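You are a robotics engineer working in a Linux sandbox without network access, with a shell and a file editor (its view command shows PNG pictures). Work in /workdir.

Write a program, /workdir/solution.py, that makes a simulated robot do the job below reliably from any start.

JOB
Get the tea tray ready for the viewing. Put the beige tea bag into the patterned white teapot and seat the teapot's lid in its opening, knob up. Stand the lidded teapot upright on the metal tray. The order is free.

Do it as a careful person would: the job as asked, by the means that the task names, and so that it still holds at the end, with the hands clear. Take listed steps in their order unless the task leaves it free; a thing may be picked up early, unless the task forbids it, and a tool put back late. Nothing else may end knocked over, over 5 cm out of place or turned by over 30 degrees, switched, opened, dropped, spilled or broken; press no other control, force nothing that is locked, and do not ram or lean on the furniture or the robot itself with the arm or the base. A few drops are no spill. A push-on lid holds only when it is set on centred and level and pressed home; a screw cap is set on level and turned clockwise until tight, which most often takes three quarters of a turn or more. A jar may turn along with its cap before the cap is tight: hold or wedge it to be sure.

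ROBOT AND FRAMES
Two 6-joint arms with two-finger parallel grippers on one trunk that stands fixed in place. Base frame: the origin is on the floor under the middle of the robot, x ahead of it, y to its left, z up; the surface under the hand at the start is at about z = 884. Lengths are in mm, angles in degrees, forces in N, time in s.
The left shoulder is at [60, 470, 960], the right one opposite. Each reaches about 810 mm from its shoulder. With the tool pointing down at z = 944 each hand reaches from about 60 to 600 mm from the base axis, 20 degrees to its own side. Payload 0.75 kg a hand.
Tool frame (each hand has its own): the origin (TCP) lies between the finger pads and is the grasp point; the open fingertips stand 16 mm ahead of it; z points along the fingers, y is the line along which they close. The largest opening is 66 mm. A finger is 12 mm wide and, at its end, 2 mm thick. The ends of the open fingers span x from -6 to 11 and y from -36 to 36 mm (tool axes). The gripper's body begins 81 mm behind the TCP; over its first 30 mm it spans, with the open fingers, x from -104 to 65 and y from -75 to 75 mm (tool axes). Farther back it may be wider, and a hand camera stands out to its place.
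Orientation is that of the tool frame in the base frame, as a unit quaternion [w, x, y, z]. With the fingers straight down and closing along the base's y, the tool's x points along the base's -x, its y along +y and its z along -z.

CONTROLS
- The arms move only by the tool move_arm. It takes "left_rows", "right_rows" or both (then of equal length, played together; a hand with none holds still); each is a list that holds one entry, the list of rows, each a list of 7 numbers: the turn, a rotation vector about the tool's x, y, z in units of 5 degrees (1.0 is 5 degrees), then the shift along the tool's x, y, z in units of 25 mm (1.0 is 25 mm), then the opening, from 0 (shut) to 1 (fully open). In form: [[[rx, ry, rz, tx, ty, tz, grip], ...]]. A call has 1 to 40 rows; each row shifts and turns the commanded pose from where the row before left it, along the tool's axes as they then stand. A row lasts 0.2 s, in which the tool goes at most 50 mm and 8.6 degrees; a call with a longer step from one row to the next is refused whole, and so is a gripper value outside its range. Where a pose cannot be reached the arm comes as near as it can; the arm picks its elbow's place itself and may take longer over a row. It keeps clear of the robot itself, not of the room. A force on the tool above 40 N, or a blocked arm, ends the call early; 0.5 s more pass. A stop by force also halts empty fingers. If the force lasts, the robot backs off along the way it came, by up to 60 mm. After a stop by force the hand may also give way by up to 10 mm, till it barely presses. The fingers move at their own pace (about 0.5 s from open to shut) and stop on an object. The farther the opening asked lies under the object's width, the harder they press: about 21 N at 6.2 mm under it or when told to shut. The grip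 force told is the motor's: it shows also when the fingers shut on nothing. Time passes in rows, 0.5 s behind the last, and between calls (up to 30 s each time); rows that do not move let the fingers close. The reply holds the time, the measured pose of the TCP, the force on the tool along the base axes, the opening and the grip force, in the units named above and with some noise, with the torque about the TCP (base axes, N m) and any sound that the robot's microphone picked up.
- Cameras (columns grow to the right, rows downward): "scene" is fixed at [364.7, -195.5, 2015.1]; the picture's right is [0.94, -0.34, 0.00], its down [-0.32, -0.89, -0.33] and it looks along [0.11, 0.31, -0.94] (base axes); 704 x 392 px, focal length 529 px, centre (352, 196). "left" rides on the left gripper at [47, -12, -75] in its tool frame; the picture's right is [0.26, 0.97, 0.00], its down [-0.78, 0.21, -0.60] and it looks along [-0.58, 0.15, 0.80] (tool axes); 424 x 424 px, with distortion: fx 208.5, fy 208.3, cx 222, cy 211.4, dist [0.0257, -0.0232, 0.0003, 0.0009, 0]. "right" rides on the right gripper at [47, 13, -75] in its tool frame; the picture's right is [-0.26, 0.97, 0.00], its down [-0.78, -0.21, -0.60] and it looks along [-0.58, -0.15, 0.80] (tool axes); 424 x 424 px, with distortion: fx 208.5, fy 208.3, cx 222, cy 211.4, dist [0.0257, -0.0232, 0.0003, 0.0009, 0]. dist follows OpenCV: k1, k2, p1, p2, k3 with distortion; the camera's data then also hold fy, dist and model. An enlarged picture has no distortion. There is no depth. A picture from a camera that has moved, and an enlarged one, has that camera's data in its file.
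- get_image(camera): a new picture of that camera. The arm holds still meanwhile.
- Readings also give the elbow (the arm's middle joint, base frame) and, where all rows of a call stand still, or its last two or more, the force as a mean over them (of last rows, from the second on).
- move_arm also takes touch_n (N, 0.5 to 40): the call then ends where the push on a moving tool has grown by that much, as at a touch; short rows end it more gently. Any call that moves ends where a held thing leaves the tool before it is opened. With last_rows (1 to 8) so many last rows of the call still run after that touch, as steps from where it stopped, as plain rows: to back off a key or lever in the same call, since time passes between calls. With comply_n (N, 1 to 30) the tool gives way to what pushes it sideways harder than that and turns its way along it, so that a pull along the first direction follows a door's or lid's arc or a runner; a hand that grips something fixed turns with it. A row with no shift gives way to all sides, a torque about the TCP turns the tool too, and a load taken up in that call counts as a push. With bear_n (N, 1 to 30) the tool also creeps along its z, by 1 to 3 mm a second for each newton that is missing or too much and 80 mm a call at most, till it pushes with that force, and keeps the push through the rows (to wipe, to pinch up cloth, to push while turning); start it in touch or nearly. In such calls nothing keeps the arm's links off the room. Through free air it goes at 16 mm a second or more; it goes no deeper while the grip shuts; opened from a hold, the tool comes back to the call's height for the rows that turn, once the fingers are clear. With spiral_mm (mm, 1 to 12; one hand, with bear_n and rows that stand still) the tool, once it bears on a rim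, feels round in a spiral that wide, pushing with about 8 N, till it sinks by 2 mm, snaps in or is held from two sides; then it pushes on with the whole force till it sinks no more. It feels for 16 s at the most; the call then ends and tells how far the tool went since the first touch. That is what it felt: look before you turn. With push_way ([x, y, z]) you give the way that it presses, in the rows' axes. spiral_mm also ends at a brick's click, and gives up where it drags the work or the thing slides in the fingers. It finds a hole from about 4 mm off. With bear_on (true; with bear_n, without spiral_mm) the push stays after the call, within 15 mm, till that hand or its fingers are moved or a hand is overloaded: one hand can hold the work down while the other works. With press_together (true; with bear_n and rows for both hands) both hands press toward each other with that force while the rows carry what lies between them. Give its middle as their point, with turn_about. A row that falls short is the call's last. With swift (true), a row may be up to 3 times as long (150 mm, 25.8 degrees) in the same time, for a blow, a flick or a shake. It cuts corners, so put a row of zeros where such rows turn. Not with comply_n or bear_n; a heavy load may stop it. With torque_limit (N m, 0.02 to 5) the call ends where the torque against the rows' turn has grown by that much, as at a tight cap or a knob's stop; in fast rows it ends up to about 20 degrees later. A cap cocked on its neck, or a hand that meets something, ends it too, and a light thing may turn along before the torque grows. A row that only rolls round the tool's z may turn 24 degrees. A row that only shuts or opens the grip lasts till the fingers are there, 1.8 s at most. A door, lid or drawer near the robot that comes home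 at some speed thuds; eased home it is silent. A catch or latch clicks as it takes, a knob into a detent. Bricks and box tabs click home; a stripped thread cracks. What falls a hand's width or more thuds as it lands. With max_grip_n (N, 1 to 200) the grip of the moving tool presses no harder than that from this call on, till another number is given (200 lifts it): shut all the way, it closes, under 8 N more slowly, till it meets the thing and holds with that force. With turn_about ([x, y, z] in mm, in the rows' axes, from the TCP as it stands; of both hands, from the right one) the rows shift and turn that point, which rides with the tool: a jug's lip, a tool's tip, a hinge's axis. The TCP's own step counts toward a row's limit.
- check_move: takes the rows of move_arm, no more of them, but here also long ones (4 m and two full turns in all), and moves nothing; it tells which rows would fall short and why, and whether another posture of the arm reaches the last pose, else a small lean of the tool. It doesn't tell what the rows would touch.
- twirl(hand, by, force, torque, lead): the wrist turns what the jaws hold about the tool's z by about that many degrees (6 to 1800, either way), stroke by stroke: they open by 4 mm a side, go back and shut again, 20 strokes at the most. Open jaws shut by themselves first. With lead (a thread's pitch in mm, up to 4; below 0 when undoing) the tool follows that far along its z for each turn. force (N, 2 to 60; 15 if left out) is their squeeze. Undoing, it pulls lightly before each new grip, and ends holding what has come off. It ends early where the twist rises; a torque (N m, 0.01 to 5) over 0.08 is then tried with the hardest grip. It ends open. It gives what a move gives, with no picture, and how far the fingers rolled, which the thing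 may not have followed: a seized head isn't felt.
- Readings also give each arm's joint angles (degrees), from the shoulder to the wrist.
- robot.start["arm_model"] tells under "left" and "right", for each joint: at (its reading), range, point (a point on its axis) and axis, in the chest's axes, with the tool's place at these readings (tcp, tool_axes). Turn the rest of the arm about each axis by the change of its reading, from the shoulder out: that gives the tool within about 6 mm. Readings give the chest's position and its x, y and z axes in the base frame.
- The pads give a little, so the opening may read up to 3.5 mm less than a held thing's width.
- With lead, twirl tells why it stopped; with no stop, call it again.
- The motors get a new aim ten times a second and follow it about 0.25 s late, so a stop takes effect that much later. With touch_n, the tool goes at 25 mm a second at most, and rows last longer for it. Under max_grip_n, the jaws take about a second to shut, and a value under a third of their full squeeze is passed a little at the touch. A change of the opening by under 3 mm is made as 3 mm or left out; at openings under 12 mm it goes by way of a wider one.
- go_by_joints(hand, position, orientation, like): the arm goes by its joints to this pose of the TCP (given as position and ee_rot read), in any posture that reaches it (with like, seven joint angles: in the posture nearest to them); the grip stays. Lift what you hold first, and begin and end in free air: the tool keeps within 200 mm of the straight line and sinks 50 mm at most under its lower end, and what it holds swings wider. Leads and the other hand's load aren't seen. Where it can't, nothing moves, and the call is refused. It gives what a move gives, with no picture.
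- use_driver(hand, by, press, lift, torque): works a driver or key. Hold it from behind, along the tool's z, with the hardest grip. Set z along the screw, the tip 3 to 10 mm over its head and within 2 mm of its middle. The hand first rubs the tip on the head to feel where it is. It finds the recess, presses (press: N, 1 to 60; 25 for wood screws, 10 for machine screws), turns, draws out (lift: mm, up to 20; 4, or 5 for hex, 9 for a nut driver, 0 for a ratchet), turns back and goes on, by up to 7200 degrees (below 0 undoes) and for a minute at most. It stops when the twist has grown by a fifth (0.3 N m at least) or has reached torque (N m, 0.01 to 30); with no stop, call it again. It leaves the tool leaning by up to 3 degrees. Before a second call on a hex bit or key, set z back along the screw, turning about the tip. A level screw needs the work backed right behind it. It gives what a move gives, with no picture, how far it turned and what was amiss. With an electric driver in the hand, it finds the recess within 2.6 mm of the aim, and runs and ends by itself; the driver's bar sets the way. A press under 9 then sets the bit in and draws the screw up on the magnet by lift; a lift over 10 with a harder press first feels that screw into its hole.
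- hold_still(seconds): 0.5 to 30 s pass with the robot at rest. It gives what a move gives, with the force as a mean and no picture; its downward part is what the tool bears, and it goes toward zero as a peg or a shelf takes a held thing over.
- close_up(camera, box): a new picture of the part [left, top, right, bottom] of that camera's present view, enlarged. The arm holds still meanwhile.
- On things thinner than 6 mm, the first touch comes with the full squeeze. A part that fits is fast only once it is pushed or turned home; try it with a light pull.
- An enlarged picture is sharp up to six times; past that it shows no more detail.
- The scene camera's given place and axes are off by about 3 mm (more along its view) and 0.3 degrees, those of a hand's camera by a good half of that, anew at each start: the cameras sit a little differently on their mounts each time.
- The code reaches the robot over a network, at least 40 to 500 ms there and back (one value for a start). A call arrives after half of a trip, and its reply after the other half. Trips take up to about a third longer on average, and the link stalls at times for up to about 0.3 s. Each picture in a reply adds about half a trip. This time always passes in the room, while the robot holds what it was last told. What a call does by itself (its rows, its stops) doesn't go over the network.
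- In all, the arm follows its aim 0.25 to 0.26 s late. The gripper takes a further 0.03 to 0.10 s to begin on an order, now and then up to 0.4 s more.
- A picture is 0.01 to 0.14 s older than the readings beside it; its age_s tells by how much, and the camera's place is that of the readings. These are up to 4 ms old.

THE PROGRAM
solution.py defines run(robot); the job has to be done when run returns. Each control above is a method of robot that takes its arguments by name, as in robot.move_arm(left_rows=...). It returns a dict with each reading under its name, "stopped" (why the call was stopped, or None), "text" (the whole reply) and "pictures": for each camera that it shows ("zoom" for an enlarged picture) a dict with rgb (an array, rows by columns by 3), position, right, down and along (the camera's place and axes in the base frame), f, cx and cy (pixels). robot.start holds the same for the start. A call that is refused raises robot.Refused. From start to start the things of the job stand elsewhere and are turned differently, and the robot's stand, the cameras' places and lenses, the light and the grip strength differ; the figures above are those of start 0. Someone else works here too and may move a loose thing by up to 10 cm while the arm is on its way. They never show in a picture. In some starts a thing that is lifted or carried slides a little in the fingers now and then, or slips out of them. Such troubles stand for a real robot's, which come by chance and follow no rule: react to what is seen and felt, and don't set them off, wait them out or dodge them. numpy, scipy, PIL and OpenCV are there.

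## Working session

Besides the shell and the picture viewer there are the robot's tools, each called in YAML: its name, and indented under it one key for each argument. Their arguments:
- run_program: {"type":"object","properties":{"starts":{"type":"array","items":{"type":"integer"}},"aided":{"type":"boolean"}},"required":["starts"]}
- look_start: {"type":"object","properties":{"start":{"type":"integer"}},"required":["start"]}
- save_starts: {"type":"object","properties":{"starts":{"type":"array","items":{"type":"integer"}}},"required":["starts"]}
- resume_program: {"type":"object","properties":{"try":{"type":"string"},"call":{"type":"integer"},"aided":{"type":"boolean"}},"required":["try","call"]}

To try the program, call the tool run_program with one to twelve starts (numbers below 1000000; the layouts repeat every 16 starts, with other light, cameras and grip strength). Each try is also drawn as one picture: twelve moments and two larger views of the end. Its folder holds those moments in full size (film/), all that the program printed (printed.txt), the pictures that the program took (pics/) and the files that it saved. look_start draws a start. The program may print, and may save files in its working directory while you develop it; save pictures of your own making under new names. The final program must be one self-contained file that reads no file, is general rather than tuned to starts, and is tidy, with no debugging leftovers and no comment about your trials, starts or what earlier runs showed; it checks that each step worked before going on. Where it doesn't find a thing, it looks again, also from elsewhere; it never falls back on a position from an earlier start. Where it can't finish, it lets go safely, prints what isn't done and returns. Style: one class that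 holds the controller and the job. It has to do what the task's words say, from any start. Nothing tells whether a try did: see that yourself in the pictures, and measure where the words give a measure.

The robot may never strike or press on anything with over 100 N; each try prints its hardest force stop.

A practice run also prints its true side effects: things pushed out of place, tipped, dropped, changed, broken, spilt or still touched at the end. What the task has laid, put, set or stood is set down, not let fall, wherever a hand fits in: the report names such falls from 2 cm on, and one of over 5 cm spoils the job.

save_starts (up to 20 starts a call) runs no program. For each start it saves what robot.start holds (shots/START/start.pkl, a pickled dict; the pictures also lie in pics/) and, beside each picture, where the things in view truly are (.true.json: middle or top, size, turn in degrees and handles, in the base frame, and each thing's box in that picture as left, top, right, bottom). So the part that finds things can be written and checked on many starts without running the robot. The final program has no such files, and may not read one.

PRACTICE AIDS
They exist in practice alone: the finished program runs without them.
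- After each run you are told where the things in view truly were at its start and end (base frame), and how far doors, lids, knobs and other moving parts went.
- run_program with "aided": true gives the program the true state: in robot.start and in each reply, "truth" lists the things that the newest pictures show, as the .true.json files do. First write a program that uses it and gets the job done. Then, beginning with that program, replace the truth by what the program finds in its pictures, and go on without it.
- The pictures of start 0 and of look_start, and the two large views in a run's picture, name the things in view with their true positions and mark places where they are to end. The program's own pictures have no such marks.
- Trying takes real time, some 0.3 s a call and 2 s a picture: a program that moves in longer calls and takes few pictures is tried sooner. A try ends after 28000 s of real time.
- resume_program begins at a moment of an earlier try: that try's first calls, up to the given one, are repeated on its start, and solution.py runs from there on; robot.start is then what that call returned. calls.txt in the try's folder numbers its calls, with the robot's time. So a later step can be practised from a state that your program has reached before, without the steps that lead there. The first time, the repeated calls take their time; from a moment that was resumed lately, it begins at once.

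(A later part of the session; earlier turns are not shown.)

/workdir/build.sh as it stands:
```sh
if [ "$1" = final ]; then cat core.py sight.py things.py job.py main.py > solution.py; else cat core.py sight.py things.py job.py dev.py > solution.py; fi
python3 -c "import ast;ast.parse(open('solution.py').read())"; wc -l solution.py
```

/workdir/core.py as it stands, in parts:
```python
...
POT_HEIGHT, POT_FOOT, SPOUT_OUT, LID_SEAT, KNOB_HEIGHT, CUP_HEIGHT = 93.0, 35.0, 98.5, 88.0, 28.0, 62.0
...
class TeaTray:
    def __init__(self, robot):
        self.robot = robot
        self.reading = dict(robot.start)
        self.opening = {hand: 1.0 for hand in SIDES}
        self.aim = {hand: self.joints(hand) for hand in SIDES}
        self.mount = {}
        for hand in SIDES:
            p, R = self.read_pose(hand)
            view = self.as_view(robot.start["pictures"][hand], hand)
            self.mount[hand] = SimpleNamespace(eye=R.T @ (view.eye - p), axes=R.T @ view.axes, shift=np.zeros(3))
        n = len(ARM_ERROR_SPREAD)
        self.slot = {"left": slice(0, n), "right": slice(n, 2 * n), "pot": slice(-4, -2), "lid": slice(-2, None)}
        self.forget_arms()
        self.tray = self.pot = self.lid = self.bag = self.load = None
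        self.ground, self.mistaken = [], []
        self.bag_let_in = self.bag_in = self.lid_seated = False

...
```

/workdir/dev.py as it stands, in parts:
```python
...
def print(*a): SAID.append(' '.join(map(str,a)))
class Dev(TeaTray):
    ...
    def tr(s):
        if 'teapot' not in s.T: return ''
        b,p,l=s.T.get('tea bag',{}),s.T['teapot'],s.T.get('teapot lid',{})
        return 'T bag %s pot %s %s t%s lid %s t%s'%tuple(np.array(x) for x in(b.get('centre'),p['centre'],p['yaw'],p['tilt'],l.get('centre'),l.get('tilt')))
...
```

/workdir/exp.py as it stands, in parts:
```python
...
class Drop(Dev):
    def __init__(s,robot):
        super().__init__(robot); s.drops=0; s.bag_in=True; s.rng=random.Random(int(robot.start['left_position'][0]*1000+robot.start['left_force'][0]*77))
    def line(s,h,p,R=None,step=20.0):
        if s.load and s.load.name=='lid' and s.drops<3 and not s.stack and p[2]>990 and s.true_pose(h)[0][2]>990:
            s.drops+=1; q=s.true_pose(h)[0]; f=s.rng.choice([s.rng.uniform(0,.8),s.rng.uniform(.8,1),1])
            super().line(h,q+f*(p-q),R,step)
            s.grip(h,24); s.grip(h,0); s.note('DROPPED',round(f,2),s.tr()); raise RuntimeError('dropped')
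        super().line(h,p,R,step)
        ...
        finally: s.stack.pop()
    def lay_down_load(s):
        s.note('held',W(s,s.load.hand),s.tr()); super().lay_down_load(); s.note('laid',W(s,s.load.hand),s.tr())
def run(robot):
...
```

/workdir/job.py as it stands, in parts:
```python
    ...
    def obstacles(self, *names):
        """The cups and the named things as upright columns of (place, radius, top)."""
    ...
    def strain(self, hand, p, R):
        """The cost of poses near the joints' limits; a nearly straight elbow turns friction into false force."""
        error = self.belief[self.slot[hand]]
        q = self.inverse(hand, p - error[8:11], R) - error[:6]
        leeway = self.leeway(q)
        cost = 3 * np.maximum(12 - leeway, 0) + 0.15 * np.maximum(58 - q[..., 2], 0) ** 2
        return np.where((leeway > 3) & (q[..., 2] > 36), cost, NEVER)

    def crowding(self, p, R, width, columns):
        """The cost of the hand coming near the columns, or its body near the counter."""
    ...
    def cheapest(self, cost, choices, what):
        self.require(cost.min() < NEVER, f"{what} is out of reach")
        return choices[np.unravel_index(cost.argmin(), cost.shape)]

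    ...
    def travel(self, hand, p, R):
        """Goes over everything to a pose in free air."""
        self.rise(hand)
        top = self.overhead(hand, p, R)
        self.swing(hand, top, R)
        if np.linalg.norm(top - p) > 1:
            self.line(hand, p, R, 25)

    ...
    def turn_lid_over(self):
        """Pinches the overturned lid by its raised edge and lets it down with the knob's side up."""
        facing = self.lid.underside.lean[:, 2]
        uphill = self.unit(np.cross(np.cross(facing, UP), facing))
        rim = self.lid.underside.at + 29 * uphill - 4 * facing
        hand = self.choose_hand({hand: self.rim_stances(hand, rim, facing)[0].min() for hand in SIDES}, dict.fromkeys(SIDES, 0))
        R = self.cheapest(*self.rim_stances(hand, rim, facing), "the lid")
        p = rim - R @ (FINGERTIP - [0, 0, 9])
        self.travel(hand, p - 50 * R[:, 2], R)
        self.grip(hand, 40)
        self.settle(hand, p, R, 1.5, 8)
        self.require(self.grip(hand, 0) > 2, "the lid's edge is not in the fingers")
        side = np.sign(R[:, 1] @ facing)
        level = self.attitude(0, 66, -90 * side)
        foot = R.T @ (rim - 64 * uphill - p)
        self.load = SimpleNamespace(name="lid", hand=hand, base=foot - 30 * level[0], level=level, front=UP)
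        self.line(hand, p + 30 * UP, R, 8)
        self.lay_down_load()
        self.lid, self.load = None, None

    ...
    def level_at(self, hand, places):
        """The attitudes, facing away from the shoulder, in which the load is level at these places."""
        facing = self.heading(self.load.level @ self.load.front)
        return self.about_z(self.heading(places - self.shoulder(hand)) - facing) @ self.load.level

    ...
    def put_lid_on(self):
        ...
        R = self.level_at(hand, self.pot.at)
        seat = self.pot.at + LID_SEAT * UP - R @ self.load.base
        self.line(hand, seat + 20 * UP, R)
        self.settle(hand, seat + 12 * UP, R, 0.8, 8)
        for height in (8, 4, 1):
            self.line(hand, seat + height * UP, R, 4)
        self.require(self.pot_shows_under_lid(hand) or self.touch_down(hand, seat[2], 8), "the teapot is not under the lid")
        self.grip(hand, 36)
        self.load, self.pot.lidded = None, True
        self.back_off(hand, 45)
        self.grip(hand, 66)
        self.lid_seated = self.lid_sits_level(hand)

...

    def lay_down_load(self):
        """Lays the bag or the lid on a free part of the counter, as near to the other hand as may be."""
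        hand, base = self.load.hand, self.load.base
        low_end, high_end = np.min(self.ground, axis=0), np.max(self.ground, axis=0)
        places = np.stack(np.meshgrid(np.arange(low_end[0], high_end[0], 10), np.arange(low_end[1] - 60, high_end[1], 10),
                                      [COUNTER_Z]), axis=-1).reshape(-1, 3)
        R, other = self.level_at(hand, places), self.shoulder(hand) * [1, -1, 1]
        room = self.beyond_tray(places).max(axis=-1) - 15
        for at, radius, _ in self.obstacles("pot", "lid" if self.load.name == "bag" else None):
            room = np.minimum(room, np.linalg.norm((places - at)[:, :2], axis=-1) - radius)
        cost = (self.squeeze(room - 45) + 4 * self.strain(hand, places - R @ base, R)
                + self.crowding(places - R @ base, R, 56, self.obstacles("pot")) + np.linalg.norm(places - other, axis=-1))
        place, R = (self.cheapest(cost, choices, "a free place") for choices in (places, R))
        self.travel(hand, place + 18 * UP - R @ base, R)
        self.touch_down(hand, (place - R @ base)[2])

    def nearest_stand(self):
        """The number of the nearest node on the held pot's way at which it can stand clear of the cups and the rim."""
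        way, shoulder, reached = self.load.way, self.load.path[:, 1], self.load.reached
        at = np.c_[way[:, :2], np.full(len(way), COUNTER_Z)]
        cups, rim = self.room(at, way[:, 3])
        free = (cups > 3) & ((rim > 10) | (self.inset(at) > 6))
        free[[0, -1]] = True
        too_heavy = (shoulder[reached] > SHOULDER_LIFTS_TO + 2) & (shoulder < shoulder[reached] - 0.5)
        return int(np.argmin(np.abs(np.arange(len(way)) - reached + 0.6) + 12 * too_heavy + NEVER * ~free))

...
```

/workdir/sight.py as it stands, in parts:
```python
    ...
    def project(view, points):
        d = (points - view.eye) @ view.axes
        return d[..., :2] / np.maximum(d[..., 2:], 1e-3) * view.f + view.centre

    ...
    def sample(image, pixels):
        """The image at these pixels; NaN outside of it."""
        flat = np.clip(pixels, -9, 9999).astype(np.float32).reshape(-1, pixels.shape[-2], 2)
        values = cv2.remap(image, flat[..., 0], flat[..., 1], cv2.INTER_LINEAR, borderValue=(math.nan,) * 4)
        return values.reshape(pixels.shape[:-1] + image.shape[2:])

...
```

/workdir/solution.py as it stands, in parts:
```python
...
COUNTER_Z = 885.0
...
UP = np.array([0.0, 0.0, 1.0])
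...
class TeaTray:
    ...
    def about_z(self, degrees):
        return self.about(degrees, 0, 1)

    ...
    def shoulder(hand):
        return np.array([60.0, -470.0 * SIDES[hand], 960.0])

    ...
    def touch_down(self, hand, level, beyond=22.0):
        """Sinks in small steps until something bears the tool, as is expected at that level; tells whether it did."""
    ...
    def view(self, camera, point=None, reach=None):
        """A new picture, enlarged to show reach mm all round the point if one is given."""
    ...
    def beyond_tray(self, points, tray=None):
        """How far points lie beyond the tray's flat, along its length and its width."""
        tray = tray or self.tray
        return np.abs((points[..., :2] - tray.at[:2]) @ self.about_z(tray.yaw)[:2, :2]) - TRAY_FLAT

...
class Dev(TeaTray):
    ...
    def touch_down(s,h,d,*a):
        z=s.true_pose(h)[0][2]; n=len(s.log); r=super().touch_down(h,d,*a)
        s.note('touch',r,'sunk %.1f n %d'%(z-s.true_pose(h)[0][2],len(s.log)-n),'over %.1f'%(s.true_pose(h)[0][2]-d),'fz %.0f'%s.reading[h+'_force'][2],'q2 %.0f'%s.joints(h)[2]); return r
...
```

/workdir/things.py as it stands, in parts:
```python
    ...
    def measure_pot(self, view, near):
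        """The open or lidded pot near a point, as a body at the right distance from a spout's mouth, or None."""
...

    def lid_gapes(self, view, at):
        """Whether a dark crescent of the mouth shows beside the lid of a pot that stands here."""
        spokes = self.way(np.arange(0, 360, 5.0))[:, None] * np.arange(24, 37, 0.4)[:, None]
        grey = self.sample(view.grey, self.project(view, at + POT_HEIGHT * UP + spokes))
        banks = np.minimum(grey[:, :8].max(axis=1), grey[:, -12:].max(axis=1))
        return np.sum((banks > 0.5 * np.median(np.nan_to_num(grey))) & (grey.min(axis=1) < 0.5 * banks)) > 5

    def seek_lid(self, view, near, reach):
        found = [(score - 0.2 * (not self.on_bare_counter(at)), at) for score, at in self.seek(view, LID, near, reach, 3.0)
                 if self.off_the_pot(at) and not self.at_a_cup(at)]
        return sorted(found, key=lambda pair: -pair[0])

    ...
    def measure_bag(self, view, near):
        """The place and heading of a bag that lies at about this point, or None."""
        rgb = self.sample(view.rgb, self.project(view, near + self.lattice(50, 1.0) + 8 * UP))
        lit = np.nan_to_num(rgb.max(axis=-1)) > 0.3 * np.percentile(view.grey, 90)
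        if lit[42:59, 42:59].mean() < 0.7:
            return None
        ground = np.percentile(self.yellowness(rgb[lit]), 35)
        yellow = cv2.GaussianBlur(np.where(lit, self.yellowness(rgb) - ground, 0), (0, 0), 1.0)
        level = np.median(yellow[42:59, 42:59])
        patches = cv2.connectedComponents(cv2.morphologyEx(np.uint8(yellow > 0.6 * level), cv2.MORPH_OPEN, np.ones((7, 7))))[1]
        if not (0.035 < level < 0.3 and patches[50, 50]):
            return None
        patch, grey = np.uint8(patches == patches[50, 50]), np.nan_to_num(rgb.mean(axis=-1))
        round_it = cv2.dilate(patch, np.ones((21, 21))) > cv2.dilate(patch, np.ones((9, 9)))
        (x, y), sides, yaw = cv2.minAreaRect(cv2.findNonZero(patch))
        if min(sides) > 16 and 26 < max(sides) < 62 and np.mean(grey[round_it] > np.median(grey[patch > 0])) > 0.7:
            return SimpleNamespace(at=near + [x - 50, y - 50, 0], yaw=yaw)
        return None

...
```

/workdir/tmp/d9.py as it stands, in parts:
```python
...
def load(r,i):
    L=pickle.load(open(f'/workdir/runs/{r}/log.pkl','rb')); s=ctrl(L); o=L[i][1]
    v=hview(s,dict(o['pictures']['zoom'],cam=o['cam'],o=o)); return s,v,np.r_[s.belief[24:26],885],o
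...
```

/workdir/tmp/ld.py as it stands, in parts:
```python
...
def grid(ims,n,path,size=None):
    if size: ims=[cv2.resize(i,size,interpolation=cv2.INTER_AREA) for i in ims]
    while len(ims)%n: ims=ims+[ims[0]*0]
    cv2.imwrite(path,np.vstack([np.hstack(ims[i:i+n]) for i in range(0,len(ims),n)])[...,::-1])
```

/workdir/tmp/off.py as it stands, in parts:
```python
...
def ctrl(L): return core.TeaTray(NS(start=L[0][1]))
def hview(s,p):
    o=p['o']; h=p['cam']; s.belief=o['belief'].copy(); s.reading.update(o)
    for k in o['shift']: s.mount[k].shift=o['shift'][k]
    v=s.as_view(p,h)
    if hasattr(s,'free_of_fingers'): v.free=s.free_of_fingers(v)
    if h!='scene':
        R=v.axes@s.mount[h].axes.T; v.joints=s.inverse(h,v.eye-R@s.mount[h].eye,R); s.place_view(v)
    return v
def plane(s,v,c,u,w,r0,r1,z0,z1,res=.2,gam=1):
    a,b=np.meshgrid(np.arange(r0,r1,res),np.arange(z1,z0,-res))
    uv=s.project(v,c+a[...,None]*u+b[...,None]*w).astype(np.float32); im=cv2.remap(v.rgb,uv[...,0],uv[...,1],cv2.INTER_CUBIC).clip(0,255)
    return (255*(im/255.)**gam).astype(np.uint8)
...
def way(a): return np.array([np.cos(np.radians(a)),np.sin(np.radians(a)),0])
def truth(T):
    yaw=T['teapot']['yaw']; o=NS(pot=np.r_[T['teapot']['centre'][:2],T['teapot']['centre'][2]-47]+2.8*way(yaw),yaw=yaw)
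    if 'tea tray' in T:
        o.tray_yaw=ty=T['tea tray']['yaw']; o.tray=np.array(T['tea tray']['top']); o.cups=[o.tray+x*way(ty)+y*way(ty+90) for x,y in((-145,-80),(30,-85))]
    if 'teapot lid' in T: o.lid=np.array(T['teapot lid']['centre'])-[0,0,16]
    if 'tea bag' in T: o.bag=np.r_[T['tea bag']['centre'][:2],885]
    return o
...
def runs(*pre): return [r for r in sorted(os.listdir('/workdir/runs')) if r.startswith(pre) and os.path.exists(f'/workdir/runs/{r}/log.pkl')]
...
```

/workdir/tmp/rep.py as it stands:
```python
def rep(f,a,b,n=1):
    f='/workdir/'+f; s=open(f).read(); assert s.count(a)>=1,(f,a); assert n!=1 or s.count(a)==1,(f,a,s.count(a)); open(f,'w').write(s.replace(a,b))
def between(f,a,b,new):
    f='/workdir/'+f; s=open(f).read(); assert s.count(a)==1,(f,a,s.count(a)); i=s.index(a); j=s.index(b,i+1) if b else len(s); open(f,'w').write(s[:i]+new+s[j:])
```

```bash
cd /workdir/runs; for r in 101 9 10 13 2 4 7 12; do echo == $r; grep "DROPPED\|TURN\|held\|laid\|!!\|STOP\|touch\|said" 028_start$r/notes.txt | grep -v see_held | sed 's/T bag .* t[0-9]* lid/lid/' | cut -c1-120 | head -14; done
```

```text
== 101
#52 DROPPED 0.84 lid [568 326 906] t137
#55 DROPPED 0.55 lid [568 326 906] t137
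#58 DROPPED 0.91 lid [568 326 906] t137
#73 TURN [576.7 317.9 918.7] 0.78/0.39 t40 h-22
#82 held w10.1 f28 q2 103 lean 45 lid [569 323 937] t136
#82 !! a free place is out of reach
#83 held w10.1 f28 q2 105 lean 45 lid [548 318 958] t136
#83 !! a free place is out of reach
#84 held w10.1 f28 q2 106 lean 45 lid [527 314 979] t135
#84 !! a free place is out of reach
#85 held w10.1 f28 q2 106 lean 45 lid [506 309 998] t135
#85 !! a free place is out of reach
#86 held w10.1 f29 q2 106 lean 45 lid [ 484  303 1021] t135
#86 !! a free place is out of reach
== 9
#50    STOP row 4 (left hand): the held thing left the tool; the commanded p q2 [129, 90]
#77 DROPPED 1 lid [494 442 901] t0
#80 DROPPED 0.97 lid [494 442 901] t0
#83 DROPPED 1 lid [494 442 901] t0
#0 said Trouble: the left arm was stopped: stopped in row 4 (left hand): the held thing left the tool; the commanded pos
== 10
#51 DROPPED 0.95 lid [403 224 901] t0
#54 DROPPED 0.88 lid [403 224 901] t0
#57 DROPPED 0.38 lid [403 224 901] t0
== 13
#52 DROPPED 1 lid [575 342 901] t0
#55 DROPPED 0.93 lid [575 342 901] t0
#58 DROPPED 0.51 lid [575 342 901] t0
== 2
#24 !! the teapot was moved
#74 DROPPED 1 lid [499 176 902] t138
#77 DROPPED 1 lid [499 176 902] t138
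#80 DROPPED 0.86 lid [499 176 902] t138
#90 TURN [485.3 173  914.7] 0.85/0.76 t42 h-172
#98 held w9.4 f32 q2 83 lean 45 lid [511 178 925] t112
#115 touch True sunk 18.7 n 14 over 3.7 fz -4 q2 34
#115 laid w9.4 f32 q2 34 lean 67 lid [675 -54 937] t34
#132    STOP row 1 (right hand): the force on the tool passed its limit at 40 q2 [91, 20]
#149 !! the lid is not where it was seen
#167    STOP row 1 (right hand): the force on the tool passed its limit at 40 q2 [90, 41]
#171 !! the lid's knob is not in the fingers
#179 !! the lid is out of reach
#182 !! the lid is out of reach
== 4
#53 DROPPED 1 lid [460 429 902] t138
#56 DROPPED 0.1 lid [455 402 902] t138
#59 DROPPED 0.18 lid [462 429 902] t138
#69 TURN [464.2 442.7 915.3] 0.78/0.67 t42 h97
#80 held w13.0 f28 q2 116 lean 45 lid [464 428 931] t140
#95    STOP row 1 (left hand): the force on the tool passed its limit at 40  q2 [160, 90]
#95 touch True sunk 14.8 n 12 over 1.7 fz 6 q2 160
#95 laid w12.2 f28 q2 160 lean 67 lid [403 340 916] t33
== 7
#41 !! the lid is not where it was seen
#67 DROPPED 0.32 lid [359 294 901] t0
#70 DROPPED 1 lid [359 294 901] t0
#73 DROPPED 0.67 lid [359 294 901] t0
#119 touch True sunk 0.0 n 6 over 0.5 fz 2 q2 68
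== 12
#52 DROPPED 0.38 lid [360 344 901] t0
#55 DROPPED 1 lid [360 344 901] t0
#58 DROPPED 1 lid [360 344 901] t0
```

```bash
cd /workdir/tmp; python3 - <<'E'
from rep import *
between('job.py','''    def lay_down_load(self''','''    def nearest_stand''','''    def lay_down_load(self, taker):
        """Lays the bag or the lid on a free part of the counter, near the hand that is to take it next."""
        hand, base = self.load.hand, self.load.base
        low_end, high_end = np.min(self.ground, axis=0), np.max(self.ground, axis=0)
        xs, ys = np.arange(low_end[0], high_end[0], 10), np.arange(low_end[1] - 60, high_end[1], 10)
        places, aside = np.stack(np.meshgrid(xs, ys, [COUNTER_Z]), axis=-1), np.arange(-90, 91, 15)
        R = self.about_z(aside) @ self.level_at(hand, places)
        room = self.beyond_tray(places).max(axis=-1) - 15
        for at, radius, _ in self.obstacles("pot", "lid" if self.load.name == "bag" else None):
            room = np.minimum(room, np.linalg.norm((places - at)[..., :2], axis=-1) - radius)
        p = places - R @ base
        cost = (np.maximum(80 - room, 0) ** 2 + np.linalg.norm(places - self.shoulder(taker), axis=-1) + np.abs(aside)
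                + 4 * self.strain(hand, p, R) + self.crowding(p, R, 56, self.obstacles("pot")))
        p, R = (self.cheapest(cost, choices, "a free place") for choices in (p, R))
        self.travel(hand, p + 18 * UP, R)
        self.touch_down(hand, p[2])

''')
rep('job.py','''        self.lay_down_load()
        self.lid, self.load''','''        self.lay_down_load(hand)
        self.lid, self.load''')
rep('job.py','''                self.lay_down_load()
''','''                self.lay_down_load("left" if load.hand == "right" else "right")
''')
E
cd ..; sed -i "s/s.drops<3 and not s.stack/s.drops<3 and s.holds_lid(h) and not s.stack/; s/def lay_down_load(s):/def lay_down_load(s,t):/; s/super().lay_down_load()/super().lay_down_load(t)/; s/s.bag_in=True;/s.bag_in=True; s.ground.append(np.r_[s.T['tea bag']['centre'][:2],885]);/; s/s.drops+=1;/s.drops+=1; s.note('x',s.tr());/" exp.py; sed -i "s/ s.note('x',s.tr());//" exp.py;  sh build.sh; cat exp.py >> solution.py; grep -v "see_pot\|measure_pot" runs/028_start12/notes.txt | sed 's/T bag .* t[0-9]* lid/lid/' | cut -c1-110 | sed -n 8,60p
```

```text
1473 solution.py
#48 pick_up_lid left w14.2 f26 q2 124 lean 0 0.71/0.75 t0 [340.2 437.9 886.1]
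#52 DROPPED 0.38 lid [360 344 901] t0
#55 DROPPED 1 lid [360 344 901] t0
#58 DROPPED 1 lid [360 344 901] t0
#65 survey pot [343.6 136  885 ] -146 lidded 0 (0.94/1.00 t0) tray [647  58] 72 cols 4 inset -243 lid [360 344
#66 measure_lid 0.01/0.20 t0
#68 measure_lid 0.71/0.76 t0
#68 find seek_lid [359.7 342.6 885 ] False
#82 pick_up_lid left w14.4 f26 q2 115 lean 0 0.81/0.83 t1 [359.5 342.6 885.3]
#85 see_held_lid [-0.2  0.2  0.8]
#87 see_held_lid [-0.3  0.1  0.6]
#94 pot_shows_under_lid True w14.4 f26 q2 78 lean 0
#105 lid_sits_level True 0.48/0.70 t1
#109 survey pot [343.6 135.7 885 ] -146 lidded 1 (0.54/0.61 t0) tray [647  58] 72 cols 4 inset -242 lid [345 1
#122 pick_up_lid left w14.4 f26 q2 75 lean 0 0.42/0.61 t3 [344.7 135.9 970.7]
#125 see_held_lid [-0  -0.1  2.6]
#127 see_held_lid [-0.1 -0   2.3]
#135 pot_shows_under_lid True w14.4 f26 q2 77 lean 0
#146 lid_sits_level True 0.67/0.45 t1
#150 survey pot [343.5 135.8 885 ] -146 lidded 1 (0.53/0.56 t1) tray [647  58] 72 cols 4 inset -242 lid [345 1
#160 pick_up_lid left w14.4 f26 q2 73 lean 0 0.45/0.66 t2 [345.1 135.9 970.6]
#163 see_held_lid [-0.9  0.8  2.1]
#165 see_held_lid [-1   0.9  2.1]
#176 pot_shows_under_lid True w14.4 f25 q2 77 lean 0
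#187 lid_sits_level True 0.60/0.68 t1
#191 survey pot [343.5 135.8 885 ] -146 lidded 1 (0.54/0.58 t1) tray [647  58] 72 cols 4 inset -243 lid [345 1
#205 pick_up_lid left w14.4 f25 q2 74 lean 0 0.46/0.68 t2 [345.3 135.8 970.6]
#208 see_held_lid [-0.1 -0.3  1.6]
#210 see_held_lid [-0.2 -0.3  1.5]
#220 pot_shows_under_lid True w14.4 f25 q2 77 lean 0
#231 lid_sits_level True 0.52/0.73 t2
#235 survey pot [343.6 135.9 885 ] -146 lidded 1 (0.54/0.54 t0) tray [647  58] 72 cols 4 inset -242 lid [344 1
#247 pick_up_lid left w14.6 f27 q2 73 lean 0 0.48/0.54 t2 [343.7 136.4 970.6]
#250 see_held_lid [-0.3 -0.1  1.1]
#252 see_held_lid [-0.3 -0.1  1.1]
#260 pot_shows_under_lid True w14.6 f26 q2 77 lean 1
#271 lid_sits_level True 0.54/0.77 t2
#275 survey pot [343.6 135.8 885 ] -146 lidded 1 (0.53/0.57 t1) tray [647  58] 72 cols 4 inset -242 lid [346 1
#287 pick_up_lid left w14.6 f26 q2 73 lean 0 0.46/0.66 t2 [345.3 136.1 969.9]
#290 see_held_lid [-1   0.7  2.6]
#292 see_held_lid [-1   0.7  2.5]
#299 pot_shows_under_lid True w14.6 f26 q2 77 lean 1
#310 lid_sits_level True 0.65/0.69 t2
#314 survey pot [343.5 135.8 885 ] -146 lidded 2 (0.53/0.54 t1) tray [647  58] 72 cols 4 inset -243 lid [346 1
```

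```bash
cd /workdir/tmp; grep "survey" ../runs/028_start12/notes.txt | tail -6 | sed 's/.*pot \[346/[346/'; cat > u4.py <<'E'
from off import *
L=pickle.load(open('/workdir/runs/028_start12/log.pkl','rb')); s=ctrl(L); ims=[]
for i in (109,150,275,314):
    o=L[i][1]; v=hview(s,dict(list(o['pictures'].values())[0],o=o,cam=o['cam']))
    at=np.array([343.5,135.8,885]); ims.append(plane(s,v,at+93*UP,np.array([1,0,0]),np.array([0,1,0]),-50,50,-50,50,.25))
    spokes = s.way(np.arange(0, 360, 5.0))[:, None] * np.arange(24, 37, 0.4)[:, None]
    grey = s.sample(v.grey, s.project(v, at + POT_HEIGHT * UP + spokes))
    banks = np.minimum(grey[:, :8].max(axis=1), grey[:, -12:].max(axis=1))
    print(i,np.sort(grey.min(axis=1)/banks)[:12].round(2))
grid(ims,4,'v.png')
E
python3 u4.py
```

```text
[346 139 932] -146.0 t0 lid [345 136 988] t0
[346 139 932] -146.0 t0 lid [345 136 988] t0
[346 139 932] -146.0 t0 lid [345 136 988] t0
[346 139 932] -146.0 t0 lid [344 137 988] t0
[346 139 932] -146.0 t0 lid [346 136 988] t0
[346 139 932] -146.0 t0 lid [346 136 988] t0
109 [0.33 0.35 0.4  0.41 0.43 0.46 0.51 0.54 0.57 0.58 0.66 0.66]
150 [0.24 0.4  0.41 0.44 0.49 0.5  0.53 0.54 0.56 0.58 0.59 0.62]
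275 [0.27 0.33 0.37 0.39 0.4  0.44 0.53 0.58 0.65 0.65 0.65 0.67]
314 [0.23 0.39 0.42 0.49 0.49 0.51 0.53 0.54 0.61 0.61 0.65 0.67]
```

View /workdir/tmp/v.png

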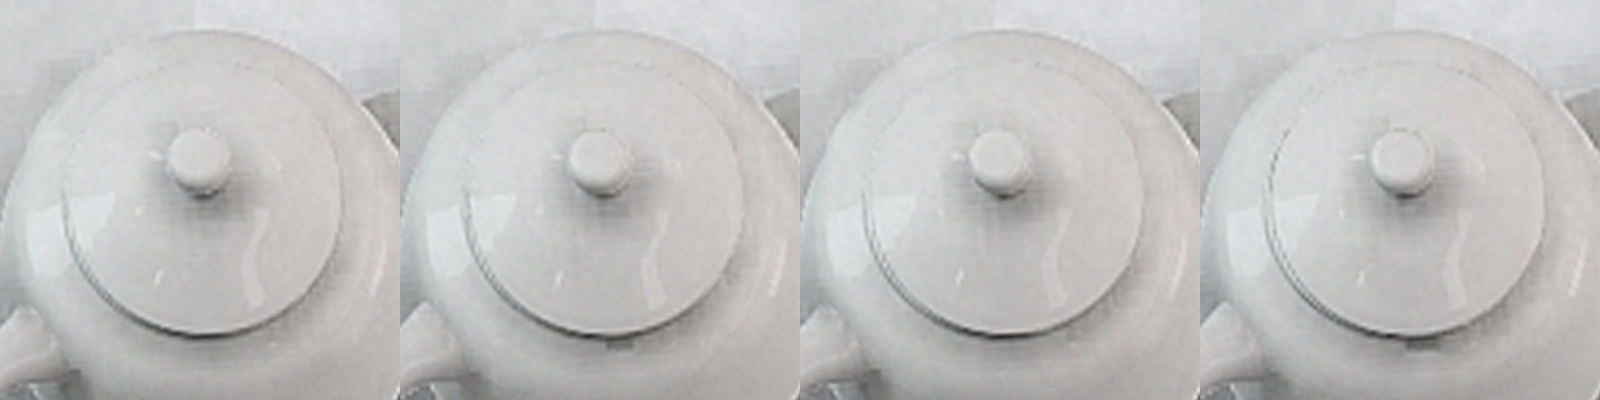

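```bash
cd /workdir/tmp; cat > u5.py <<'E'
from off import *
def meas(s,v,at):
    spokes = s.way(np.arange(0, 360, 5.0))[:, None] * np.arange(24, 37, 0.4)[:, None]
    grey = s.sample(v.grey, s.project(v, at + POT_HEIGHT * UP + spokes))
    banks = np.minimum(grey[:, :8].max(axis=1), grey[:, -12:].max(axis=1))
    ok=(banks > 0.5 * np.median(np.nan_to_num(grey)))
    return int(np.sum(ok&(grey.min(axis=1)<.5*banks))),int(np.sum(ok[:,None]&(grey<.5*banks[:,None]))),int(np.sum(ok&(grey.min(axis=1)<.3*banks)))
def one(r):
    L=pickle.load(open(f'/workdir/runs/{r}/log.pkl','rb')); s=ctrl(L); out=[]
    for i,(k,o) in enumerate(L):
        if k!='pic' or 'teapot lid' not in o['T'] or 'teapot' not in o['T']: continue
        T=o['T']; tr=truth(T); l=T['teapot lid']; dz=l['centre'][2]-T['teapot']['centre'][2]
        if not(50<dz<66) or T['teapot']['tilt']>3 or T['teapot']['centre'][2]>940: continue
        p=dict(list(o['pictures'].values())[0],o=o,cam=o['cam'])
        if o['cam']=='scene':
            if o['tag']!='survey/find' or not 1200<p['f']<1800: continue
            v=hview(s,p); s.tray=NS(at=tr.tray,yaw=tr.tray_yaw,cups=tr.cups); s.bag_in=True
            u=s.project(v,tr.pot)
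            if np.linalg.norm(u-np.array(v.grey.shape[::-1])/2)>80: continue
            m=s.measure_pot(v,tr.pot)
            if m and m.lidded: out.append((r,i,'scene',dz,l['tilt'],round(np.linalg.norm((tr.lid-tr.pot)[:2]),1),meas(s,v,m.at)))
        elif o['tag']=='lid_sits_level':
            v=hview(s,p); at=np.r_[o['belief'][-4:-2],tr.pot[2]]
            out.append((r,i,'hand',dz,l['tilt'],round(np.linalg.norm((tr.lid-tr.pot)[:2]),1),meas(s,v,at)))
    return out
if __name__=='__main__':
    from multiprocessing import Pool
    R=sum(Pool(2).map(one,runs('015','016','018','020','021','022','024','025','026','027','028')),[]); pickle.dump(R,open('u5.pkl','wb'))
    for cam in ('scene','hand'):
        A=[x for x in R if x[2]==cam and x[3]<=56 and x[4]==0]; print(cam,'seated',len(A),[np.percentile([x[6][k] for x in A],[50,90,97,100]) for k in range(3)])
        for x in sorted(A,key=lambda x:-x[6][1])[:4]: print('  ',x)
        B=[x for x in R if x[2]==cam and (x[3]>56 or x[4]>0)]; print(cam,'cocked',len(B))
        seen=set()
        for x in B:
            if (x[0],x[3:6]) not in seen and len(seen)<22: print('  ',x); seen.add((x[0],x[3:6]))
E
time python3 u5.py
```

```text
scene seated 171 [array([0., 4., 6., 7.]), array([ 0. ,  6. , 11.9, 15. ]), array([0., 1., 1., 3.])]
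   ('028_start12', 191, 'scene', 56.0, 0, np.float64(2.0), (6, 15, 0))
   ('028_start12', 275, 'scene', 56.0, 0, np.float64(2.7), (6, 14, 1))
   ('022_start12', 169, 'scene', 56.0, 0, np.float64(2.0), (7, 13, 1))
   ('028_start12', 109, 'scene', 56.0, 0, np.float64(2.0), (6, 13, 0))
scene cocked 4
   ('015_start6', 120, 'scene', 56.0, 1, np.float64(1.0), (0, 0, 0))
   ('016_start14', 144, 'scene', 57.0, 11, np.float64(3.0), (18, 56, 14))
   ('016_start14', 188, 'scene', 57.0, 11, np.float64(2.9), (20, 76, 15))
   ('022_start12', 124, 'scene', 57.0, 6, np.float64(2.0), (9, 22, 1))
hand seated 136 [array([0., 0., 0., 3.]), array([ 0.,  0.,  0., 10.]), array([0., 0., 0., 0.])]
   ('018_start10', 171, 'hand', 56.0, 0, np.float64(0.4), (3, 10, 0))
   ('018_start10', 131, 'hand', 56.0, 0, np.float64(0.4), (3, 8, 0))
   ('015_start5', 115, 'hand', 56.0, 0, np.float64(1.8), (1, 1, 0))
   ('015_start3', 167, 'hand', 56.0, 0, np.float64(1.5), (0, 0, 0))
hand cocked 7
   ('015_start6', 116, 'hand', 56.0, 1, np.float64(1.0), (0, 0, 0))
   ('016_start14', 136, 'hand', 57.0, 11, np.float64(3.0), (21, 111, 18))
   ('020_start2', 160, 'hand', 57.0, 13, np.float64(3.1), (12, 25, 4))
   ('022_start12', 116, 'hand', 57.0, 6, np.float64(2.0), (0, 0, 0))
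real	0m19.540s
user	0m30.476s
sys	0m4.745s
```

```bash
cd /workdir/tmp; python3 - <<'E'
from rep import *
between('things.py','''    def lid_gapes(self''','''    def seek_lid''','''    def lid_gapes(self, view, at):
        """Whether a dark crescent of the mouth shows beside the lid; one that outlasts reseating is more likely a shadow."""
        spokes = self.way(np.arange(0, 360, 5.0))[:, None] * np.arange(24, 37, 0.4)[:, None]
        grey = self.sample(view.grey, self.project(view, at + POT_HEIGHT * UP + spokes))
        banks = np.minimum(grey[:, :8].max(axis=1), grey[:, -12:].max(axis=1))[:, None]
        return np.sum((banks > 0.5 * np.median(np.nan_to_num(grey))) & (grey < 0.5 * banks)) > 12 + 5 * self.seatings

''')
rep('core.py','''        self.ground, self.mistaken = [], []
''','''        self.ground, self.mistaken, self.seatings = [], [], 0
''')
rep('job.py','''        self.load, self.pot.lidded = None, True
''','''        self.load, self.pot.lidded = None, True
        self.seatings += 1
''')
rep('things.py','''        if min(sides) > 16 and 26 < max(sides) < 62 and np.mean(grey[round_it] > np.median(grey[patch > 0])) > 0.7:''','''        if min(sides) > 16 and 26 < max(sides) < 62 and np.mean(grey[round_it] > np.median(grey[patch > 0])) > 0.7:''')
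E
cd ..; sh build.sh; cat exp.py >> solution.py; cat runs/027_start103/printed.txt | head; grep -v "see_pot" runs/027_start103/notes.txt | cut -c1-150 | sed -n 1,30p
```

```text
1474 solution.py
numpy/_core/fromnumeric.py:3860: RuntimeWarning: Mean of empty slice.
  return _methods._mean(a, axis=axis, dtype=dtype,
numpy/_core/_methods.py:144: RuntimeWarning: invalid value encountered in divide
  ret = ret.dtype.type(ret / rcount)
Done: th 2 troubles
#6 survey pot [315.3 -37  885 ] 78 lidded 0 (0.95/1.00 t0) tray [658 -72] 110 cols 4 inset -241 T bag [ 400 -220  890] pot [318 -43 932] 77.0 t0 lid [
#20 survey pot [315.4 -36.9 885 ] 78 lidded 0 (0.95/1.00 t0) tray [658 -72] 110 cols 6 inset -241 T bag [ 400 -220  890] pot [318 -43 932] 77.0 t0 lid
#20 calibrate left [ 0.7 -1.6 -3 ]
#33 survey pot [315.4 -36.9 885 ] 78 lidded 0 (0.95/1.00 t0) tray [658 -72] 110 cols 4 inset -241 T bag [ 400 -220  890] pot [318 -43 932] 77.0 t0 lid
#33 calibrate right [ 0.5 -0.2 -1.1]
#35 find seek_bag [ 396.5 -214.5  885 ] False
#56 touch True sunk 11.1 n 11 over 1.7 fz 5 q2 99
#59 holds_bag False
#59 !! the tea bag is not in the fingers
#76 touch True sunk 14.9 n 12 over 1.7 fz 9 q2 100
#76 lay_down_load done
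#83 survey pot [315.4 -36.9 885 ] 78 lidded 0 (0.95/1.00 t0) tray [658 -72] 110 cols 5 inset -241 T bag [ 463 -123  893] pot [318 -43 932] 77.0 t0 lid
#86 find seek_bag [ 457.8 -119.7  885 ] False
#106 touch True sunk 12.9 n 10 over 0.2 fz 7 q2 67
#109 pick_up_bag right w3.4 f4 q2 62 lean 3
#129 bag_shows_inside True T bag [321 -35 899] pot [318 -43 932] 77.0 t0 lid [356 352 901] t0
#133 survey pot [315.3 -36.9 885 ] 78 lidded 0 (0.95/1.00 t0) tray [658 -72] 110 cols 5 inset -241 T bag [321 -35 899] pot [318 -43 932] 77.0 t0 lid [
#135 measure_lid 0.85/0.68 t0
#135 find seek_lid [351  354.9 885 ] False
#140 !! the lid is not where it was seen
#147 survey pot [315.3 -36.9 885 ] 78 lidded 0 (0.95/1.00 t0) tray [658 -72] 110 cols 4 inset -241 T bag [321 -35 899] pot [318 -43 932] 77.0 t0 lid [
#148 measure_lid 0.08/0.20 t0
#150 measure_lid 0.86/0.60 t0
#150 find seek_lid [333.1 267.7 885 ] False
#164 pick_up_lid left w14.3 f33 q2 133 lean 28 0.54/0.64 t2 [335.4 265.9 884.6]
#167 see_held_lid [ 0.6 -0.2  0.4]
#169 see_held_lid [ 0.7 -0.1  0.9]
#178 pot_shows_under_lid False w14.3 f33 q2 70 lean 28
#185 touch True sunk 2.2 n 7 over -1.0 fz 3 q2 71
#196 lid_sits_level True 0.42/0.57 t1
```

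run_program:
  starts: [101,9,10,13,2,4,7,12]
  aided: true

```text
start 101: the program ran to its end; ended at 315 s after 210 calls; force stops 1, the hardest at 40 N; side effects: none; picture: runs/029_start101/film.png
truly, at the start (base frame, mm): tea bag middle [400.0, -120.0, 890.0]; teapot middle [368.0, 64.0, 932.0], turned 50.0 degrees; teapot lid middle [453.0, 276.0, 901.0], turned 111.0 degrees; tea tray top [659.0, 178.0, 889.0], turned 98.0 degrees
truly, at the end (base frame, mm): tea bag middle [400.0, -120.0, 890.0]; teapot middle [368.0, 64.0, 932.0], turned 50.0 degrees; teapot lid middle [370.0, 64.0, 988.0], turned 108.0 degrees; tea tray top [659.0, 178.0, 889.0], turned 98.0 degrees
truly, parts that move: top island drawer slides from 0 (shut) to 424 (open) mm: 0 at the start, 0 to 0 on the way, 0 at the end; middle island drawer slides from 0 (shut) to 424 (open) mm: 0 at the start, 0 to 0 on the way, 0 at the end
Done: th 4 troubles

start 9: the program ran to its end; ended at 443 s after 232 calls; force stops 1, the hardest at 40 N; side effects: none; picture: runs/029_start9/film.png
truly, at the start (base frame, mm): tea bag middle [400.0, -70.0, 890.0]; teapot middle [328.0, 227.0, 932.0], turned -178.0 degrees; teapot lid middle [311.0, 465.0, 901.0], turned -163.0 degrees; tea tray top [626.0, 199.0, 889.0], turned -96.0 degrees; teacup middle [561.0, 340.0, 920.0], turned -96.0 degrees; teacup middle [537.0, 167.0, 920.0], turned -97.0 degrees
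truly, at the end (base frame, mm): tea bag middle [400.0, -70.0, 890.0]; teapot middle [391.0, 237.0, 932.0], turned -177.0 degrees; teapot lid middle [389.0, 237.0, 988.0], turned 93.0 degrees; tea tray top [626.0, 199.0, 889.0], turned -96.0 degrees
truly, parts that move: top island drawer slides from 0 (shut) to 424 (open) mm: 0 at the start, 0 to 0 on the way, 0 at the end; middle island drawer slides from 0 (shut) to 424 (open) mm: 0 at the start, 0 to 0 on the way, 0 at the end
Done: th 5 troubles

start 10: the program ran to its end; ended at 329 s after 199 calls; force stops 1, the hardest at 41 N; side effects: none; picture: runs/029_start10/film.png
truly, at the start (base frame, mm): tea bag middle [350.0, -70.0, 890.0]; teapot middle [292.0, 191.0, 932.0], turned -109.0 degrees; teapot lid middle [425.0, 526.0, 901.0], turned 168.0 degrees; tea tray top [562.0, 196.0, 889.0], turned 90.0 degrees
truly, at the end (base frame, mm): tea bag middle [350.0, -70.0, 890.0]; teapot middle [292.0, 191.0, 932.0], turned -108.0 degrees; teapot lid middle [290.0, 189.0, 988.0], turned 163.0 degrees; tea tray top [562.0, 196.0, 889.0], turned 90.0 degrees
truly, parts that move: top island drawer slides from 0 (shut) to 424 (open) mm: 0 at the start, 0 to 0 on the way, 0 at the end; middle island drawer slides from 0 (shut) to 424 (open) mm: 0 at the start, 0 to 0 on the way, 0 at the end
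Done: th 3 troubles

start 13: the program ran to its end; ended at 355 s after 202 calls; force stops 0; side effects: none; picture: runs/029_start13/film.png
truly, at the start (base frame, mm): tea bag middle [400.0, -20.0, 890.0]; teapot middle [430.0, 121.0, 932.0], turned 6.0 degrees; teapot lid middle [421.0, 416.0, 901.0], turned -78.0 degrees; tea tray top [713.0, 108.0, 889.0], turned 97.0 degrees
truly, at the end (base frame, mm): tea bag middle [400.0, -20.0, 890.0]; teapot middle [476.0, 207.0, 932.0], turned 0.0 degrees; teapot lid middle [478.0, 207.0, 988.0], turned -79.0 degrees; tea tray top [713.0, 108.0, 889.0], turned 97.0 degrees
truly, parts that move: top island drawer slides from 0 (shut) to 424 (open) mm: 0 at the start, 0 to 0 on the way, 0 at the end; middle island drawer slides from 0 (shut) to 424 (open) mm: 0 at the start, 0 to 0 on the way, 0 at the end
Done: th 4 troubles

start 2: the program ran to its end; ended at 365 s after 233 calls; force stops 0; side effects: none; picture: runs/029_start2/film.png
truly, at the start (base frame, mm): tea bag middle [450.0, -170.0, 890.0]; teapot middle [434.0, 64.0, 932.0], turned 72.0 degrees; teapot lid middle [419.0, 431.0, 901.0], turned -39.0 degrees; tea tray top [689.0, 216.0, 889.0], turned -92.0 degrees; teacup middle [603.0, 177.0, 920.0], turned -92.0 degrees; teacup middle [613.0, 352.0, 920.0], turned -92.0 degrees
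truly, at the end (base frame, mm): tea bag middle [450.0, -170.0, 890.0]; teapot middle [422.0, 154.0, 932.0], turned 69.0 degrees; teapot lid middle [425.0, 156.0, 988.0], turned -122.0 degrees; tea tray top [689.0, 216.0, 889.0], turned -92.0 degrees
truly, parts that move: top island drawer slides from 0 (shut) to 424 (open) mm: 0 at the start, 0 to 0 on the way, 0 at the end
Done: th 5 troubles

start 4: the program ran to its end; ended at 220 s after 156 calls; force stops 0; side effects: none; picture: runs/029_start4/film.png
truly, at the start (base frame, mm): tea bag middle [400.0, 30.0, 890.0]; teapot middle [385.0, 194.0, 932.0], turned -169.0 degrees; teapot lid middle [364.0, 352.0, 901.0], turned 140.0 degrees; tea tray top [652.0, 216.0, 889.0], turned -90.0 degrees; teacup middle [572.0, 349.0, 920.0], turned -90.0 degrees; teacup middle [567.0, 174.0, 920.0], turned -90.0 degrees
truly, at the end (base frame, mm): tea bag middle [400.0, 30.0, 890.0]; teapot middle [385.0, 194.0, 932.0], turned -169.0 degrees; teapot lid middle [381.0, 192.0, 988.0], turned 63.0 degrees; tea tray top [652.0, 216.0, 889.0], turned -90.0 degrees
truly, parts that move: top island drawer slides from 0 (shut) to 424 (open) mm: 0 at the start, 0 to 0 on the way, 0 at the end; middle island drawer slides from 0 (shut) to 424 (open) mm: 0 at the start, 0 to 0 on the way, 0 at the end
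Done: th 3 troubles

start 7: the program ran to its end; ended at 270 s after 168 calls; force stops 0; side effects: none; picture: runs/029_start7/film.png
truly, at the start (base frame, mm): tea bag middle [400.0, -220.0, 890.0]; teapot middle [318.0, -43.0, 932.0], turned 77.0 degrees; teapot lid middle [356.0, 352.0, 901.0], turned -24.0 degrees; tea tray top [664.0, -76.0, 889.0], turned -71.0 degrees; teacup middle [544.0, 23.0, 920.0], turned -71.0 degrees; teacup middle [598.0, -144.0, 920.0], turned -72.0 degrees
truly, at the end (base frame, mm): tea bag middle [400.0, -220.0, 890.0]; teapot middle [318.0, -43.0, 932.0], turned 77.0 degrees; teapot lid middle [321.0, -40.0, 988.0], turned -92.0 degrees; tea tray top [664.0, -76.0, 889.0], turned -71.0 degrees
truly, parts that move: top island drawer slides from 0 (shut) to 424 (open) mm: 0 at the start, 0 to 0 on the way, 0 at the end; middle island drawer slides from 0 (shut) to 424 (open) mm: 0 at the start, 0 to 0 on the way, 0 at the end
Done: th 3 troubles

start 12: the program ran to its end; ended at 430 s after 274 calls; force stops 2, the hardest at 41 N; side effects: none; picture: runs/029_start12/film.png
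truly, at the start (base frame, mm): tea bag middle [400.0, -70.0, 890.0]; teapot middle [346.0, 139.0, 932.0], turned -146.0 degrees; teapot lid middle [341.0, 441.0, 901.0], turned -13.0 degrees; tea tray top [648.0, 58.0, 889.0], turned -109.0 degrees; teacup middle [614.0, 210.0, 920.0], turned -108.0 degrees; teacup middle [555.0, 45.0, 920.0], turned -109.0 degrees
truly, at the end (base frame, mm): tea bag middle [400.0, -70.0, 890.0]; teapot middle [398.0, 174.0, 932.0], turned -142.0 degrees; teapot lid middle [396.0, 171.0, 988.0], turned -87.0 degrees; tea tray top [648.0, 58.0, 889.0], turned -109.0 degrees
truly, parts that move: top island drawer slides from 0 (shut) to 424 (open) mm: 0 at the start, 0 to 0 on the way, 0 at the end; middle island drawer slides from 0 (shut) to 424 (open) mm: 0 at the start, 0 to 0 on the way, 0 at the end
Done: th 5 troubles
```

```bash
cd /workdir/runs; for r in 101 9 10 13 2 4 7 12; do echo == $r; grep "DROPPED\|TURN\|held\|laid\|!!\|STOP\|touch\|said" 029_start$r/notes.txt | grep -v see_held | sed 's/T bag .* t[0-9]* lid/lid/; s/(.* hand): the force on the tool//' | cut -c1-100 | head -16; done
```

```text
== 101
#49    STOP row 5 (left hand): the held thing left the tool; the commanded p q2 [95, 90]
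#75 DROPPED 0.84 lid [461 391 901] t0
#103 DROPPED 0.55 lid [427 233 901] t0
#129 DROPPED 0.91 lid [398 252 902] t138
#137 TURN [393.7 240.4 915.2] 0.74/0.40 t45 h-125
#145 held w11.8 f28 q2 86 lean 45 lid [395 249 935] t140
#156    STOP row 1  passed its limit at 40  q2 [144, 90]
#156 touch True sunk 5.3 n 8 over 12.5 fz -1 q2 144
#156 laid w11.8 f28 q2 144 lean 67 lid [374 377 916] t30
#0 said Trouble: the left arm was stopped: stopped in row 5 (left hand): the held thing left the too
== 9
#42 !! the teapot was moved
#61 DROPPED 1 lid [522 461 901] t0
#89 DROPPED 0.97 lid [486 377 901] t180
#99 TURN [494.6 378.7 915 ] 0.81/0.85 t1 h-128
#107    STOP row 4 (left hand): the held thing left the tool; the commanded p q2 [78, 90]
#116 TURN [484.4 344.9 914.5] 0.74/0.38 t37 h-126
#124 held w9.9 f26 q2 94 lean 45 lid [483 357 932] t140
#150    STOP row 1  passed its limit at 40  q2 [153, 90]
#150 touch True sunk 40.0 n 22 over -19.7 fz 2 q2 153
#150 laid w2.6 f26 q2 153 lean 67 lid [326 478 905] t7
#177 DROPPED 1 lid [551 463 901] t0
#0 said Trouble: the left arm was stopped: stopped in row 4 (left hand): the held thing left the too
== 10
#53 DROPPED 0.95 lid [400 224 901] t0
#81 DROPPED 0.88 lid [404 322 902] t138
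#93 TURN [405  330.6 915 ] 0.76/0.67 t42 h71
#100 held w10.5 f33 q2 84 lean 30 lid [404 318 931] t133
#120    STOP row 1  passed its limit at 41  q2 [151, 88]
#120 touch True sunk 26.5 n 17 over -7.4 fz 3 q2 151
#120 laid w8.4 f33 q2 151 lean 67 lid [300 445 915] t33
#144 DROPPED 0.38 lid [313 371 901] t0
== 13
#40 !! the teapot was moved
#62 DROPPED 1 lid [583 402 901] t0
#90 DROPPED 0.93 lid [569 385 902] t138
#98 TURN [566.5 396.5 915.1] 0.60/0.46 t43 h80
#106 held w13.2 f32 q2 104 lean 45 lid [568 381 931] t132
#124 touch True sunk 22.4 n 15 over -3.3 fz -8 q2 153
#124 laid w12.5 f33 q2 153 lean 67 lid [433 420 915] t38
#148 DROPPED 0.51 lid [463 342 901] t0
== 2
#49 DROPPED 1 lid [536 153 909] t16
#77 DROPPED 1 lid [530  75 902] t138
#87 TURN [517.7  78.5 914.7] 0.83/0.84 t42 h149
#98 held w7.4 f32 q2 42 lean 45 lid [548  62 921] t97
#117 touch True sunk 12.9 n 16 over 129.7 fz -2 q2 124
#117 laid w1.2 f32 q2 124 lean 64 lid [ 460 -212 1061] t28
#135 !! the teapot is out of reach
#138 DROPPED 0.86 lid [ 371 -213  901] t0
#160 !! the teapot is out of reach
#161 held w14.4 f32 q2 109 lean 27 lid [ 360 -222 1048] t0
#178 touch True sunk 20.9 n 15 over 0.9 fz 1 q2 92
#178 laid w14.4 f32 q2 92 lean 28 lid [375 -16 901] t0
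== 4
#50 DROPPED 1 lid [489 446 901] t0
#78 DROPPED 0.1 lid [486 428 901] t0
#104 DROPPED 0.18 lid [473 394 901] t0
== 7
#53 DROPPED 0.32 lid [358 241 901] t0
#80 DROPPED 1 lid [522 145 901] t0
#106 DROPPED 0.67 lid [418  51 901] t0
#153 touch True sunk 0.2 n 7 over 0.4 fz 0 q2 70
== 12
#18 !! the teapot was moved
#67 DROPPED 0.38 lid [378 360 901] t0
#93 DROPPED 1 lid [466 274 902] t138
#132 !! the lid's knob is not in the fingers
#140 TURN [473.3 296.1 914.9] 0.63/0.59 t42 h-68
#146 held w13.4 f26 q2 80 lean 45 lid [470 309 931] t141
#161    STOP row 1  passed its limit at 40  q2 [147, 90]
#161 touch True sunk 15.0 n 12 over 3.1 fz 3 q2 147
#161 laid w13.0 f26 q2 147 lean 67 lid [366 432 916] t37
#187 DROPPED 1 lid [435 292 902] t138
#197 TURN [444 294 915] 0.81/0.72 t42 h23
#208 held w10.2 f27 q2 128 lean 45 lid [434 290 928] t137
#220    STOP row 1  passed its limit at 41  q2 [149, 90]
#220 touch True sunk 9.0 n 9 over 10.2 fz 4 q2 149
#220 laid w10.1 f26 q2 149 lean 67 lid [351 439 917] t30
```

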